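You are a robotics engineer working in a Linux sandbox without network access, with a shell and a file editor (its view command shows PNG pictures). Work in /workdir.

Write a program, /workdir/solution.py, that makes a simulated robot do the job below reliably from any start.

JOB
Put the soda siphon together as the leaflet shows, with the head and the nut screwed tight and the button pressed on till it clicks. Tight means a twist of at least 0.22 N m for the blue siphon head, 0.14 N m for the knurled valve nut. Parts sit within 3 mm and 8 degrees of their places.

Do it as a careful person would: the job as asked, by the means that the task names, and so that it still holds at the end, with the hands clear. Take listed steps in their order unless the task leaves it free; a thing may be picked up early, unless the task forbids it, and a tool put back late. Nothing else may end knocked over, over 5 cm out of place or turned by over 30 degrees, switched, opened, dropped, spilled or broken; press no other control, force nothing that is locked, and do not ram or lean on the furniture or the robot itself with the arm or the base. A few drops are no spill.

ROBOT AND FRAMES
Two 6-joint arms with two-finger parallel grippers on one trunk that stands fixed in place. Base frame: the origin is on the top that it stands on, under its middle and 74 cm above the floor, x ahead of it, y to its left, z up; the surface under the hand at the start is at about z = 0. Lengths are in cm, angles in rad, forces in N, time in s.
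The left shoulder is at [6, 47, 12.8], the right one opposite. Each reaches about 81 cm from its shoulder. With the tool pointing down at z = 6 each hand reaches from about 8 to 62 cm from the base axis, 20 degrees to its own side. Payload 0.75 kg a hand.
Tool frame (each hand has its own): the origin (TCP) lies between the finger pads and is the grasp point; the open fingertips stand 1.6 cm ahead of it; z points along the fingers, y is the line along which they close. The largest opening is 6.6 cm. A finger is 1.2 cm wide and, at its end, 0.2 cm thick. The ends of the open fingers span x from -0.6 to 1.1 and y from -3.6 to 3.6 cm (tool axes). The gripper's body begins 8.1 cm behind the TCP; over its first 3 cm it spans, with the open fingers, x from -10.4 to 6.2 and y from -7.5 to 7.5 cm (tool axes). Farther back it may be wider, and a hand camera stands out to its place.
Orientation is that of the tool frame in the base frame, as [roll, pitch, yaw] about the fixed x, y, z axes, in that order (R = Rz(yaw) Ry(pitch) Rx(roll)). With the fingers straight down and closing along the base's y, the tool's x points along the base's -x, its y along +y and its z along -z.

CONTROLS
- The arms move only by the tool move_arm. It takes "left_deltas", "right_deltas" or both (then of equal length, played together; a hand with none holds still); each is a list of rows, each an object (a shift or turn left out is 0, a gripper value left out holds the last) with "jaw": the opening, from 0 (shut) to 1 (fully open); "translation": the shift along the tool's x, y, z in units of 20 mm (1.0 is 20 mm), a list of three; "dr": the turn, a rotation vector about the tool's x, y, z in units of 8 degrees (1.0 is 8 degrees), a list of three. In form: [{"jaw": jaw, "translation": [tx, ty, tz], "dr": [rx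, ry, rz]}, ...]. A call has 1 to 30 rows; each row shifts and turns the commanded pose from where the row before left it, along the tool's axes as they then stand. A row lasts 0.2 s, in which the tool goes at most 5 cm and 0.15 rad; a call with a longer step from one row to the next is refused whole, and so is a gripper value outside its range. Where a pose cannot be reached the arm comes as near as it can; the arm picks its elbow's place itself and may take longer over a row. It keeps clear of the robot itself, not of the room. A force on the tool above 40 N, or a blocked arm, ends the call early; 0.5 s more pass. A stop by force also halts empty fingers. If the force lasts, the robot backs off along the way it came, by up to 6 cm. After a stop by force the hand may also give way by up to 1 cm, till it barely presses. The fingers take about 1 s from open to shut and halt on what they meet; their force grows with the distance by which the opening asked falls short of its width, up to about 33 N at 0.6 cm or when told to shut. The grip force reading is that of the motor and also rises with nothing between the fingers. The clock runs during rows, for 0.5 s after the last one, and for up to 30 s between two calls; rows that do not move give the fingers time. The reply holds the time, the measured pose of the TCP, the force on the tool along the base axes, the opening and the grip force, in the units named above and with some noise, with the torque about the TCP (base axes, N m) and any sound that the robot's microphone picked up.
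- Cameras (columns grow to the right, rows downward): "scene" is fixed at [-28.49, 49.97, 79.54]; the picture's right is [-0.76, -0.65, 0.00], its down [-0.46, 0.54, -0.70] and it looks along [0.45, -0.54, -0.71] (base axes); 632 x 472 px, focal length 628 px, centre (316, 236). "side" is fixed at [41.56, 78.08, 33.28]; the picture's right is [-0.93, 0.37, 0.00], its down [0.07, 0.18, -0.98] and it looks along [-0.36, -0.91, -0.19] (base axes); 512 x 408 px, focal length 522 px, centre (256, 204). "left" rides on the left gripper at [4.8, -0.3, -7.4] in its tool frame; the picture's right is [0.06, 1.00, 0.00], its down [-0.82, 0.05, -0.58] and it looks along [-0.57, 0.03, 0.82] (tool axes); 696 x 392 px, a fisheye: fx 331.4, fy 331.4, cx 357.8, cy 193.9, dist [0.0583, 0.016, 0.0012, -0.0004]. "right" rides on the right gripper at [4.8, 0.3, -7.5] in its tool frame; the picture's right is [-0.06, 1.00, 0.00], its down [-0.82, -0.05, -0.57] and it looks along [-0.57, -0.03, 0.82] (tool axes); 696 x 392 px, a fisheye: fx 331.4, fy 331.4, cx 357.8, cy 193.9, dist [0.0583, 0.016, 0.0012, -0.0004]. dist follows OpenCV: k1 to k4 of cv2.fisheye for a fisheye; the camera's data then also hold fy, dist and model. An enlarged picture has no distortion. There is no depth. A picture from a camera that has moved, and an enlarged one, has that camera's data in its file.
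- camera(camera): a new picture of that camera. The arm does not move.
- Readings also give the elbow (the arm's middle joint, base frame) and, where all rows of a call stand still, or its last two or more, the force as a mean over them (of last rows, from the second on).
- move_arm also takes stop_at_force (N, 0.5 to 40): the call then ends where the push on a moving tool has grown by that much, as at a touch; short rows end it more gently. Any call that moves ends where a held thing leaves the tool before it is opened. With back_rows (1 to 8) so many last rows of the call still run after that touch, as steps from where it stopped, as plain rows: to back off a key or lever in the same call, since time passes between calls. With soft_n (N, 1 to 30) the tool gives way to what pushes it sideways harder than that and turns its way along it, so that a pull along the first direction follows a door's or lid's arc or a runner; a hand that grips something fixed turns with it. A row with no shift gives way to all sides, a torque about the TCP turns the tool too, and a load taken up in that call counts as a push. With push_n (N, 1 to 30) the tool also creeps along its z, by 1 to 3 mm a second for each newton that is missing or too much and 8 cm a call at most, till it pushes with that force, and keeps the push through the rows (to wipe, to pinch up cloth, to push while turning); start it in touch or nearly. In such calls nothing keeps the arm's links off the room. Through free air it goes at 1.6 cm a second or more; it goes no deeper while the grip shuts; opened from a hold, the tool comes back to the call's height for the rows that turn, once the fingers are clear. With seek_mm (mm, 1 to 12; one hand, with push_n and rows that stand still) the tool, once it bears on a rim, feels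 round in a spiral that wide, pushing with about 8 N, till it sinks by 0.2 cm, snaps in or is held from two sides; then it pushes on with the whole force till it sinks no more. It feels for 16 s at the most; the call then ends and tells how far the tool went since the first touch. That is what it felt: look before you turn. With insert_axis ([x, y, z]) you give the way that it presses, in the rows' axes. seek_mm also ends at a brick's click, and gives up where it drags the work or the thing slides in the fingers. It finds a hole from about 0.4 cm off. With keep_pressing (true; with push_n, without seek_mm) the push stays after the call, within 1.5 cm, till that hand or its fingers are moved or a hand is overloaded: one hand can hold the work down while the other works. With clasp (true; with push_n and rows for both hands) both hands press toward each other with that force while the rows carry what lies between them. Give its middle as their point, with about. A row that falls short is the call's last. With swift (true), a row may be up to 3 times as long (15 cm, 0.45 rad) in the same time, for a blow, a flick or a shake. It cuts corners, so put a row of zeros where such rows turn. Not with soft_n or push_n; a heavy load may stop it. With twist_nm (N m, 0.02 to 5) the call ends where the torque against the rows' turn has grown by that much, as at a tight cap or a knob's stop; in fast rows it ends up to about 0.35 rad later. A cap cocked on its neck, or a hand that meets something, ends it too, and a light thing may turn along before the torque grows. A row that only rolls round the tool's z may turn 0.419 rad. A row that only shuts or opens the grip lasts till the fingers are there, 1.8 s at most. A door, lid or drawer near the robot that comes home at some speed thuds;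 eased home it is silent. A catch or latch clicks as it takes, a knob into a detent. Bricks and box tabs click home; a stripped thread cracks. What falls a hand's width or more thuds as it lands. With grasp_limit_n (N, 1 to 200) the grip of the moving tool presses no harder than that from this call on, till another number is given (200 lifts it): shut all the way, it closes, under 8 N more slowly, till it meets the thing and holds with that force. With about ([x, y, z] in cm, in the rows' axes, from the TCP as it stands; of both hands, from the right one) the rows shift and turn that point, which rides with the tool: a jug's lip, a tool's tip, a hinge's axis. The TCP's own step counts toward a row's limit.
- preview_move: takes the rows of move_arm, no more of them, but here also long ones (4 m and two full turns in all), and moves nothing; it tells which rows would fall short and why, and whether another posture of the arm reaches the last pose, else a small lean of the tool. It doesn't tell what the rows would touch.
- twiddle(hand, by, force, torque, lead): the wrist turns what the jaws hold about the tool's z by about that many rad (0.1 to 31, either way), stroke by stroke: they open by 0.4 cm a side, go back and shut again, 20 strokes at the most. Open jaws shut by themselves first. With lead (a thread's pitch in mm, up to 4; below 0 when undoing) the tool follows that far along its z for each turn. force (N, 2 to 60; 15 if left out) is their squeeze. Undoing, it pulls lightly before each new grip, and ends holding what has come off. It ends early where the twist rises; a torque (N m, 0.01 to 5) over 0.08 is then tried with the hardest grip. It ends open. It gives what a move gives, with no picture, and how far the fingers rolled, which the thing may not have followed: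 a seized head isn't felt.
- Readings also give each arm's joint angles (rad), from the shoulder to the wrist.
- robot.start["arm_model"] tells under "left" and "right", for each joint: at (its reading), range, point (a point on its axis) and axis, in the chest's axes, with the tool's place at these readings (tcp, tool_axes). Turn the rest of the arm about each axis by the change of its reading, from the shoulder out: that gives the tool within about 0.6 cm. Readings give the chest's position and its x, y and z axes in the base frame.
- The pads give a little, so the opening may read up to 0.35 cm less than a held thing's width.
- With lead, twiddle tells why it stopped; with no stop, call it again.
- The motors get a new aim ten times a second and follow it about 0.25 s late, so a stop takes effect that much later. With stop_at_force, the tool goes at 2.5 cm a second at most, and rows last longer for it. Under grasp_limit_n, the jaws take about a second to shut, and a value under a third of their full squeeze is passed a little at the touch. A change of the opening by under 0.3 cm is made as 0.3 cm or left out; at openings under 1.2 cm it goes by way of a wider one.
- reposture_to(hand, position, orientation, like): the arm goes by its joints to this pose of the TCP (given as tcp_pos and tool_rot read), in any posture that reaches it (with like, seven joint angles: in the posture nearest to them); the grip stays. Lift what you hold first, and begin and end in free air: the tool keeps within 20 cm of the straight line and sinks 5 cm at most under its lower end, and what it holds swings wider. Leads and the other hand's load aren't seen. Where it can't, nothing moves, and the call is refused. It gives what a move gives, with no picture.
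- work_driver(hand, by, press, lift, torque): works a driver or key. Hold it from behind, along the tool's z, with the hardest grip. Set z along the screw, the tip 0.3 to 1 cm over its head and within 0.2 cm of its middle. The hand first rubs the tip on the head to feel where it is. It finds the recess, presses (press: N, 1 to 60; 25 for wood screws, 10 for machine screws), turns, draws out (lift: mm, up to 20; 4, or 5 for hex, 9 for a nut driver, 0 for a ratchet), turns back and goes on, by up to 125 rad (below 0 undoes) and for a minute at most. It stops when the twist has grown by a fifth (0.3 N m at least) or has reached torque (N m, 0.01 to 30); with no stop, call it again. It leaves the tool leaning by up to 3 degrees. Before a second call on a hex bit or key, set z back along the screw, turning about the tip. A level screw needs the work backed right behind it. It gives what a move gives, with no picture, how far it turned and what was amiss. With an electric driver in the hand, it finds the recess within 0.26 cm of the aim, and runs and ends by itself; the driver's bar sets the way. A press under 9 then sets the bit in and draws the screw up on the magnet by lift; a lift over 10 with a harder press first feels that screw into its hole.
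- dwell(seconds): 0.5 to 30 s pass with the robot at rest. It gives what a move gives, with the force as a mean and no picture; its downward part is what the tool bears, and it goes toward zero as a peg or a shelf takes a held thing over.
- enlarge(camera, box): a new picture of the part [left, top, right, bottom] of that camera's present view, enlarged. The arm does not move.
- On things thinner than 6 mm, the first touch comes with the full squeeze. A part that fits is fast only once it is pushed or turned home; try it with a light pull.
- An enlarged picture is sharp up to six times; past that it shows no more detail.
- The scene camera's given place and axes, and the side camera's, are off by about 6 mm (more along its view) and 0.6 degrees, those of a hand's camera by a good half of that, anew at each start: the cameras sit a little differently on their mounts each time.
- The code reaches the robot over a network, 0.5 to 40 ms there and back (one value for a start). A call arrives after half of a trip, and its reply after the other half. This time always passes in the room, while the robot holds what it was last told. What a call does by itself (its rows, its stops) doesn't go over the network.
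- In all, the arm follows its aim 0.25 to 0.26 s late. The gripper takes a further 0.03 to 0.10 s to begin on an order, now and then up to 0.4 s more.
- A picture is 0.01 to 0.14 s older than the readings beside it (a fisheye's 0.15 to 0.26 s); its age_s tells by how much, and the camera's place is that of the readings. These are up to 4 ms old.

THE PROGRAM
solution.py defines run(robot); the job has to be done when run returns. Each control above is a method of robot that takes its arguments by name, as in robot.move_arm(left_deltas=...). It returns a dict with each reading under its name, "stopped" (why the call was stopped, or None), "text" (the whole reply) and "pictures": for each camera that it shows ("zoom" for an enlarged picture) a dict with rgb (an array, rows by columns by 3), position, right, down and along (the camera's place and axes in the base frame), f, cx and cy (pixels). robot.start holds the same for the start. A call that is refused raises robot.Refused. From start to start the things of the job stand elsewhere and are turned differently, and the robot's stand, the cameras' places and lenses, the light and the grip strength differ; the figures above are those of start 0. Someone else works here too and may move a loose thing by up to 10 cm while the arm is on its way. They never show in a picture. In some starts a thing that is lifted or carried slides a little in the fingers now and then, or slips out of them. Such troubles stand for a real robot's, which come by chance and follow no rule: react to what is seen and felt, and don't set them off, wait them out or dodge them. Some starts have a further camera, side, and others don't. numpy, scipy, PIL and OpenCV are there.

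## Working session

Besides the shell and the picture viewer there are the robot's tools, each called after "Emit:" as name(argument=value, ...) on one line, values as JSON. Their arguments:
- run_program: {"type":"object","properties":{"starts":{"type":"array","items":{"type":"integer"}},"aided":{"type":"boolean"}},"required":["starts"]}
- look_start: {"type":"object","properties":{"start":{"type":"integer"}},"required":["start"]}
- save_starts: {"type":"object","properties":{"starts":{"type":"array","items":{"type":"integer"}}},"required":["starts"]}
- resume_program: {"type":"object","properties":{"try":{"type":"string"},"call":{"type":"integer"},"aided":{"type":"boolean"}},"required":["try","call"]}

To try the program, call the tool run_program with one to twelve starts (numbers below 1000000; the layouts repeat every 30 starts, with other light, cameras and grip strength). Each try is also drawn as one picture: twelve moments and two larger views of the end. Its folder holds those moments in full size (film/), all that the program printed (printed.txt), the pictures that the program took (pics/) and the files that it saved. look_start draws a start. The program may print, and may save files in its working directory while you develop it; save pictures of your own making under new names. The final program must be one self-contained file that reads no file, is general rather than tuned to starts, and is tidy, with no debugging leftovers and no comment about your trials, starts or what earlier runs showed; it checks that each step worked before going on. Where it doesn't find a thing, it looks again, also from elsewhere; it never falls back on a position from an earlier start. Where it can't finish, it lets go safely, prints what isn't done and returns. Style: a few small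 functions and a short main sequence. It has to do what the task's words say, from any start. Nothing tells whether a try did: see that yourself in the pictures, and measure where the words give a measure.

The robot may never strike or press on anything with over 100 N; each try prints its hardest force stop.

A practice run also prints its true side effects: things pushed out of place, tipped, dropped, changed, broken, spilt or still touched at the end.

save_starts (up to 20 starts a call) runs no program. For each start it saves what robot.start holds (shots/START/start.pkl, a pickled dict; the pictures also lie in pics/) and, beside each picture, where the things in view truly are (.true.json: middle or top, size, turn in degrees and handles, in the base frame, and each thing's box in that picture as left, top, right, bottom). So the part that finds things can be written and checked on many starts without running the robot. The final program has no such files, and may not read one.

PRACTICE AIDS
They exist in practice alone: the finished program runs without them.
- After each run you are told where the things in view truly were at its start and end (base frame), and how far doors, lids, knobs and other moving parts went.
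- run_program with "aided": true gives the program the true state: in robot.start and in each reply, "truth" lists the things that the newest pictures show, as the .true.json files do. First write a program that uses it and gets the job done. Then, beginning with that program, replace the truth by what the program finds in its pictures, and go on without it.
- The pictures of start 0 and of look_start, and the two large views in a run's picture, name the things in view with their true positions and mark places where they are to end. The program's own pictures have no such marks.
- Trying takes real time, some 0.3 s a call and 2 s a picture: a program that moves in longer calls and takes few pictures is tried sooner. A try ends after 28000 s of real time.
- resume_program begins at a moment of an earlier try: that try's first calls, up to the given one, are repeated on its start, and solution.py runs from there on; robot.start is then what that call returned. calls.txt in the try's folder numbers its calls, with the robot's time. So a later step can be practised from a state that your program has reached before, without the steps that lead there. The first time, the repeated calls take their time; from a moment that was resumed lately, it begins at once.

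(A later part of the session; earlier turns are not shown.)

```bash
cd /workdir; for d in runs/044_start{113,118}; do echo "== $d"; awk '/CHECKPOINT seal0/{f=1} f{print}' $d/out.txt | cut -c1-220 | head -150; done
```

```text
== runs/044_start113
CHECKPOINT seal0 call 154 t 265.7
find seal 158 [32.  20.5  0. ] [(0.89, 0.0), (0.37, 1.6), (0.34, 1.6)]
found seal [32.24 20.4  -0.02] [0. 0. 1.] 0.89 terr [ 0.44 -0.1  -0.07] tilt 0
pick seal 161 left -2.99 0 [32.01 20.35  0.03] [-0.23 -0.04  0.05] 0.94 terr [ 0.21 -0.15 -0.02] tilt 0
pick seal 164 left -2.99 0 [31.98 20.34  0.06] [-0.25 -0.06  0.09] 0.92 terr [ 0.18 -0.16  0.01] tilt 0
[168] at grip p [31.95 20.23  1.86] e [-0.03 -0.11  0.08] er [-0.18 -0.09  0.17] lag [-9  3  6 -6  6 -1] F [6.6, -11.6, 13.5] M [0.5, 0.35, 0.1] o 6.53 0.0
[169] gripped p [32.   20.51  1.87] e [0.02 0.17 0.08] er [ 0.16 -0.    0.05] lag [-5  4  3 -2  1  3] F [2.9, -6.1, 11.2] M [0.12, 0.0, 0.02] o 2.78 9.1
[170] lifted p [31.99 20.1   4.79] e [ 0.01 -0.24  0.  ] er [0.03 0.17 0.05] lag [  0 -39  -6   1   0   0] F [-0.7, 1.0, -9.8] M [-0.38, -0.25, 0.01] o 2.64 10.5
CHECKPOINT seal_held call 170 t 294.0
held seal 174 [-0.11 -0.    1.81] [ 0.02  0.   -1.  ] was [-0.05  0.    1.8 ] [ 0. -0. -1.] 0.9 0.89 terr [ 0.62 -0.03 -0.14] tilt 0
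stack 175 [ 6.57 16.56  0.05] [-0.01 -0.01  0.05] 0.57 terr [ 0.67  0.06 -0.  ] tilt 0 [('tube', 1.5, 1.5, 0)] 179.0
[180] above p [ 6.65 16.56 21.54] e [ 0.11 -0.07  0.  ] er [0.03 0.08 0.11] lag [  7 -31   3  -5  -5   6] F [0.9, -12.8, 4.9] M [0.46, 0.09, -0.02] o 2.64 10.4
[181] press 6 z 21.35 e [ 0.08 -0.1   0.09] push 2 F [1.5, -11.9, 4.7]
[182] press 6 z 21.09 e [ 0.01 -0.01  0.02] push 0 F [2.1, -13.7, 5.4]
[183] press 6 z 20.89 e [-0.05  0.    0.07] push 2 F [1.2, -13.7, 5.6]
[184] press 6 z 20.69 e [-0.1   0.02  0.07] push 1 F [-1.4, -2.2, 10.2]
[185] press 6 z 20.65 e [-0.1   0.01  0.23] push 5 F [-1.8, -5.0, 15.0]
bears at 18.84 [19.1, 20.0] 1 [-0.1  0.  10.7]
CHECKPOINT seal_on call 188 t 322.2
stack 191 [ 6.55 16.64  0.05] [0.08 0.08 0.03] 0.44 terr [ 0.65  0.14 -0.  ] tilt 0 [('seal', np.float64(18.82), 17.9, 34)] 179.0
[196] press 7 z 22.47 e [ 0.05  0.02 -0.09] push -2 F [-1.4, -0.2, 5.6]
[197] press 7 z 22.00 e [ 0.03  0.07 -0.16] push -4 F [-0.9, -3.2, 6.3]
[198] press 7 z 21.71 e [ 0.05  0.02 -0.05] push -1 F [-0.1, -1.0, 6.6]
[199] press 7 z 21.47 e [0.03 0.02 0.08] push 2 F [2.2, -2.1, 10.5]
[200] press 7 z 21.31 e [ 0.03 -0.06  0.16] push 4 F [0.8, -5.0, 15.6]
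[201] press 7 z 21.26 e [ 0.09 -0.01  0.27] push 6 F [1.1, -4.3, 17.4]
[202] shove 16 p [ 6.76 16.45 21.19] F [-0.4, -10.9, 18.2]
tamp seal miss 0.72 [17.8, 20.4] 33 [-0.3  0.  10.3] rise 0.02
[203] shove 22 p [ 6.76 16.52 21.1 ] F [2.7, -16.3, 29.3]
[204] shove 22 p [ 6.75 16.58 21.07] F [0.7, -18.6, 31.1]
tamp seal miss 0.60 [17.8, 20.4] 33 [-0.3  0.  10.3] rise 0.02
[205] STOPPED stopped in row 2 (left hand): the force on the tool passed its limit at 40 N (the readings are from after the stop); the commanded pose is now the measured one
TROUBLE 205 the left arm was stopped: stopped in row 2 (left hand): the force on the tool passed its limit at 40 N (the readings are from after the stop); the commanded pose is now the measured one {'bottle': ([5.9, 16.5
CHECKPOINT seal1 call 208 t 341.4
stack 212 [ 6.58 16.62  0.06] [ 0.02 -0.02  0.04] 0.42 terr [0.68 0.12 0.01] tilt 0 [('seal', np.float64(18.82), 17.7, 33)] 179.0
[217] press 7 z 22.36 e [ 0.01 -0.04 -0.12] push -3 F [1.9, -2.3, 7.4]
[218] press 7 z 22.01 e [-0.03  0.04 -0.07] push -2 F [1.5, -1.2, 6.5]
[219] press 7 z 21.63 e [-0.09 -0.09 -0.06] push -1 F [1.7, -1.6, 6.3]
[220] press 7 z 21.40 e [0.02 0.02 0.09] push 2 F [-0.7, -13.9, 8.3]
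[221] press 7 z 21.20 e [0.13 0.05 0.12] push 3 F [0.8, -1.7, 10.9]
[222] press 7 z 21.15 e [0.12 0.02 0.27] push 6 F [4.5, -5.4, 18.4]
[223] shove 16 p [ 6.81 16.52 21.08] F [1.4, -15.5, 25.9]
tamp seal miss 0.61 [17.7, 20.4] 32 [-0.3  0.  10.3] rise 0.02
[224] shove 22 p [ 6.81 16.55 21.05] F [2.6, -15.8, 29.9]
tamp seal miss 0.58 [17.7, 20.4] 32 [-0.3  0.  10.3] rise 0.02
[225] STOPPED stopped in row 2 (left hand): the force on the tool passed its limit at 40 N (the readings are from after the stop); the commanded pose is now the measured one
TROUBLE 225 the left arm was stopped: stopped in row 2 (left hand): the force on the tool passed its limit at 40 N (the readings are from after the stop); the commanded pose is now the measured one {'bottle': ([5.9, 16.5
CHECKPOINT seal2 call 228 t 362.7
stack 232 [ 6.54 16.62  0.04] [-0.03 -0.    0.02] 0.42 terr [ 0.64  0.12 -0.01] tilt 0 [('seal', np.float64(18.82), 17.7, 32)] 179.0
[234] press 7 z 22.19 e [ 0.07 -0.02 -0.17] push -4 F [0.8, -3.0, 6.8]
[235] press 7 z 21.92 e [-0.01  0.01 -0.05] push -1 F [1.8, -13.5, 5.2]
[236] press 7 z 21.61 e [ 0.01 -0.01  0.01] push 0 F [0.4, -13.6, 5.3]
[237] press 7 z 21.44 e [0.03 0.   0.15] push 3 F [-0.1, -12.4, 7.7]
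[238] press 7 z 21.32 e [0.07 0.05 0.2 ] push 4 F [2.0, -1.4, 9.9]
[239] press 7 z 21.15 e [0.14 0.03 0.15] push 3 F [1.1, -2.9, 11.3]
[240] press 7 z 21.10 e [0.14 0.02 0.27] push 6 F [2.5, 0.3, 13.5]
[241] shove 16 p [ 6.8  16.47 21.04] F [2.0, -13.5, 23.7]
tamp seal miss 0.57 [17.7, 20.5] 32 [-0.3  0.  10.3] rise 0.02
[242] shove 22 p [ 6.81 16.47 21.  ] F [0.2, -15.0, 29.6]
tamp seal miss 0.53 [17.7, 20.5] 32 [-0.3 -0.1 10.3] rise 0.02
[243] STOPPED stopped in row 2 (left hand): the force on the tool passed its limit at 40 N (the readings are from after the stop); the commanded pose is now the measured one
TROUBLE 243 the left arm was stopped: stopped in row 2 (left hand): the force on the tool passed its limit at 40 N (the readings are from after the stop); the commanded pose is now the measured one {'bottle': ([5.9, 16.5
CHECKPOINT seal3 call 246 t 381.7
stack 250 [ 6.52 16.64  0.03] [-0.02  0.03  0.01] 0.45 terr [ 0.62  0.14 -0.02] tilt 0 [('seal', np.float64(18.82), 17.6, 33)] 180.0
[253] press 7 z 22.52 e [-0.14 -0.04  0.07] push 2 F [0.1, -14.2, 6.4]
[254] press 7 z 22.31 e [-0.05  0.03  0.11] push 2 F [-0.8, -11.5, 6.3]
[255] press 7 z 21.97 e [ 0.04  0.03 -0.02] push -1 F [-0.1, 0.2, 4.9]
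[256] press 7 z 21.69 e [-0.05 -0.04  0.04] push 1 F [0.8, -1.2, 7.5]
[257] press 7 z 21.33 e [ 0.02 -0.03 -0.05] push -1 F [0.8, -5.0, 8.8]
[258] press 7 z 21.11 e [0.11 0.06 0.1 ] push 2 F [-0.9, -13.6, 6.9]
[259] press 7 z 20.95 e [0.13 0.08 0.16] push 4 F [-1.2, -4.4, 13.6]
[260] press 7 z 20.93 e [0.11 0.04 0.3 ] push 7 F [2.8, 0.9, 12.1]
[261] shove 16 p [ 6.71 16.51 20.84] F [-0.7, -14.3, 23.1]
[262] shove 16 p [ 6.71 16.51 20.82] F [-0.1, -12.8, 26.2]
tamp seal miss 0.35 [17.6, 20.6] 34 [-0.3 -0.1 10.3] rise 0.02
[263] shove 22 p [ 6.73 16.51 20.78] F [-0.5, -16.1, 34.5]
tamp seal miss 0.31 [17.6, 20.6] 33 [-0.3 -0.1 10.3] rise 0.02
[264] STOPPED stopped in row 2 (left hand): the force on the tool passed its limit at 40 N (the readings are from after the stop); the commanded pose is now the measured one
TROUBLE 264 the left arm was stopped: stopped in row 2 (left hand): the force on the tool passed its limit at 40 N (the readings are from after the stop); the commanded pose is now the measured one {'bottle': ([5.9, 16.5
CHECKPOINT seal4 call 267 t 403.8
stack 271 [ 6.45 16.69 -0.02] [-0.07  0.04 -0.04] 0.47 terr [ 0.55  0.19 -0.07] tilt 0 [('seal', np.float64(18.82), 17.6, 33)] 180.0
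[276] press 7 z 22.62 e [0.05 0.07 0.09] push 2 F [0.6, -1.2, 8.1]
[277] press 7 z 22.34 e [-0.   -0.08  0.04] push 1 F [1.3, -2.4, 6.6]
[278] press 7 z 21.90 e [-0.07 -0.01 -0.12] push -3 F [0.1, -3.6, 6.7]
[279] press 7 z 21.67 e [-0.13 -0.03  0.05] push 1 F [0.8, -1.8, 8.4]
[280] press 7 z 21.47 e [ 0.02 -0.08  0.12] push 3 F [0.7, -2.0, 9.2]
[281] press 7 z 21.35 e [ 0.12 -0.14  0.2 ] push 4 F [-0.2, -0.7, 9.7]
[282] press 7 z 21.23 e [ 0.17 -0.04  0.2 ] push 4 F [2.3, -13.3, 7.8]
[283] press 7 z 21.18 e [ 0.17 -0.03  0.27] push 6 F [1.9, 3.9, 6.1]
[284] shove 16 p [ 6.75 16.74 20.8 ] F [0.7, -8.5, 14.3]
[285] shove 16 p [ 6.82 16.82 20.68] F [1.2, -14.6, 23.4]
[286] shove 16 p [ 6.85 16.89 20.67] F [0.8, -15.6, 25.0]
tamp seal miss 0.20 [17.7, 20.6] 34 [-0.4  0.  10.3] rise 0.02
CHECKPOINT end call 289 t 427.1
wall 446 s cpu 39 s
== runs/044_start118
CHECKPOINT seal0 call 164 t 278.7
find seal 168 [11.  12.5  0. ] [(0.88, 0.0), (0.47, 1.6), (0.45, 1.6)]
found seal [10.6  12.85 -0.07] [0. 0. 1.] 0.88 terr [ 0.1   0.15 -0.12] tilt 0
move seal left (np.float64(-1.4370343838284974), -0.3) [12.55 11.71  1.9 ] [-1.39 35.89  1.9   0.   -0.3 ]
pick seal 171 left -1.44 -0.3 [10.84 12.81 -0.12] [ 0.24 -0.04 -0.05] 0.96 terr [ 0.34  0.11 -0.17] tilt 0
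pick seal 174 left -1.44 -0.3 [10.86 12.79 -0.08] [ 0.26 -0.05 -0.01] 0.96 terr [ 0.36  0.09 -0.13] tilt 0
[175] at grip p [10.84 12.5   1.82] e [-0.06 -0.   -0.  ] er [-0.27  0.04 -0.28] lag [ 2 -1 -2  3  1  0] F [1.4, -4.5, 6.3] M [0.4, 0.01, -0.02] o 6.59 0.0
[176] gripped p [10.98 12.56  1.8 ] e [ 0.08  0.06 -0.02] er [-0.09  0.01 -0.18] lag [ 5 -2 -2  4 -1  1] F [1.6, -0.8, 7.4] M [-0.03, -0.07, -0.02] o 2.52 9.2
[177] lifted p [10.76 12.49  4.84] e [-0.14 -0.01  0.01] er [ 0.13  0.19 -0.03] lag [  2 -37 -13   0   2   4] F [-0.5, 3.2, -9.7] M [-0.39, -0.16, -0.03] o 2.44 9.7
[181] press 7 z 2.16 e [-0.   -0.09  0.03] push 1 F [0.1, -5.4, 5.6]
[182] press 7 z 1.88 e [ 0.02 -0.12  0.04] push 1 F [-0.1, -4.2, 5.6]
[183] press 7 z 1.78 e [ 0.01 -0.14  0.22] push 5 F [0.1, -6.0, 12.7]
[183] put p [12.57 11.57  1.78] e [ 0.01 -0.14  0.22] er [-0.13  0.04 -0.  ] lag [ -3  -3   8   2 -10  -3] F [0.1, -6.0, 12.7] M [0.55, 0.01, 0.03] o 2.44 10.0
find seal 190 [12.52 11.82  0.  ] [(0.84, 0.0), (0.43, 1.6), (0.41, 1.6)]
found seal [12.4  11.88 -0.07] [0. 0. 1.] 0.84 terr [ 0.2   0.08 -0.12] tilt 0
pick seal 193 left -1.23 0 [12.53 11.92 -0.08] [ 0.13  0.04 -0.02] 0.96 terr [ 0.33  0.12 -0.13] tilt 0
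pick seal 196 left -1.23 0 [12.54 11.94 -0.07] [0.14 0.06 0.  ] 0.95 terr [ 0.34  0.14 -0.12] tilt 0
[198] at grip p [12.51 11.88  1.72] e [-0.03 -0.06  0.  ] er [-0.1  -0.05 -0.13] lag [-4 -3  6 -2 -6 -2] F [-0.9, -8.2, 11.9] M [0.67, -0.24, 0.12] o 6.58 0.0
[199] gripped p [12.57 11.92  1.72] e [ 0.02 -0.02  0.  ] er [-0.1  -0.05 -0.01] lag [-2 -2  5 -2 -6 -3] F [-1.1, -2.6, 10.8] M [0.35, 0.13, 0.05] o 2.7 9.7
[200] lifted p [12.69 12.01  4.69] e [ 0.15  0.07 -0.03] er [ 0.08 -0.16  0.03] lag [ -1 -32 -17   1   5  -3] F [0.5, 2.2, -11.0] M [-0.43, -0.09, -0.07] o 2.55 10.2
CHECKPOINT seal_held call 200 t 344.0
held seal 203 [ 0.04 -0.01  1.69] [ 0. -0. -1.] was [ 0.03 -0.    1.79] [-0.  0. -1.] 0.86 0.88 terr [ 0.32 -0.03 -0.22] tilt 0
stack 204 [ 2.15 19.53 -0.05] [ 0.01 -0.06 -0.05] 0.61 terr [ 0.25 -0.07 -0.1 ] tilt 0 [('tube', 1.5, 1.5, 0)] 58.0
[205] above p [ 2.22 19.53 21.25] e [ 0.04  0.04 -0.01] er [-0.4  -0.14  0.01] lag [  2 -19  -4   6   1   2] F [-2.0, -13.8, 5.6] M [0.37, -0.16, -0.03] o 2.55 9.8
[206] press 6 z 20.94 e [-0.06 -0.09 -0.04] push -1 F [-0.8, -1.5, 8.1]
[207] press 6 z 20.65 e [-0.08 -0.03 -0.02] push -0 F [-2.2, -12.9, 6.5]
[208] press 6 z 20.50 e [-0.1  -0.06  0.13] push 3 F [-2.3, -12.0, 6.7]
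[209] press 6 z 20.46 e [ 0.06 -0.09  0.23] push 5 F [-3.3, -10.8, 7.6]
bears at 18.77 [19.0, 19.9] 0 [ 0.  -0.1 10.7]
CHECKPOINT seal_on call 212 t 360.9
stack 215 [ 2.13 19.54 -0.07] [-0.08  0.11  0.06] 0.6 terr [ 0.23 -0.06 -0.12] tilt 0 [('seal', np.float64(18.9), 18.6, 7)] 58.0
[218] press 7 z 22.44 e [-0.05 -0.    0.12] push 3 F [-0.7, -1.6, 7.6]
[219] press 7 z 22.13 e [ 0.06 -0.08  0.  ] push 0 F [-0.9, -2.2, 7.7]
[220] press 7 z 21.85 e [ 0.03 -0.    0.04] push 1 F [-2.6, -13.2, 6.9]
[221] press 7 z 21.57 e [-0.06 -0.02  0.04] push 1 F [-1.3, -13.7, 6.8]
[222] press 7 z 21.31 e [-0.04 -0.08  0.06] push 1 F [-4.1, -12.9, 7.3]
[223] press 7 z 21.18 e [-0.01 -0.1   0.19] push 4 F [-0.3, -1.2, 11.4]
[224] press 7 z 21.06 e [-0.06 -0.07  0.19] push 4 F [-2.5, -1.5, 14.1]
[225] press 7 z 20.85 e [-0.04 -0.09  0.11] push 2 F [-2.1, -5.4, 18.3]
[226] press 7 z 20.74 e [-0.06 -0.09  0.22] push 5 F [-0.1, -0.5, 12.4]
[227] press 7 z 20.73 e [-0.06 -0.07  0.31] push 7 F [-0.7, 0.2, 16.7]
[228] shove 16 p [ 2.15 19.41 20.47] F [-3.5, -6.1, 16.3]
[229] shove 16 p [ 2.14 19.51 20.27] F [-4.1, -12.0, 22.9]
[230] shove 16 p [ 2.15 19.52 20.26] F [-2.7, -10.8, 26.7]
tamp seal miss -0.06 [17.9, 18.8] 0 [0.1 0.1 9.6] rise -0.13
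CHECKPOINT end call 233 t 382.4
wall 390 s cpu 41 s
```

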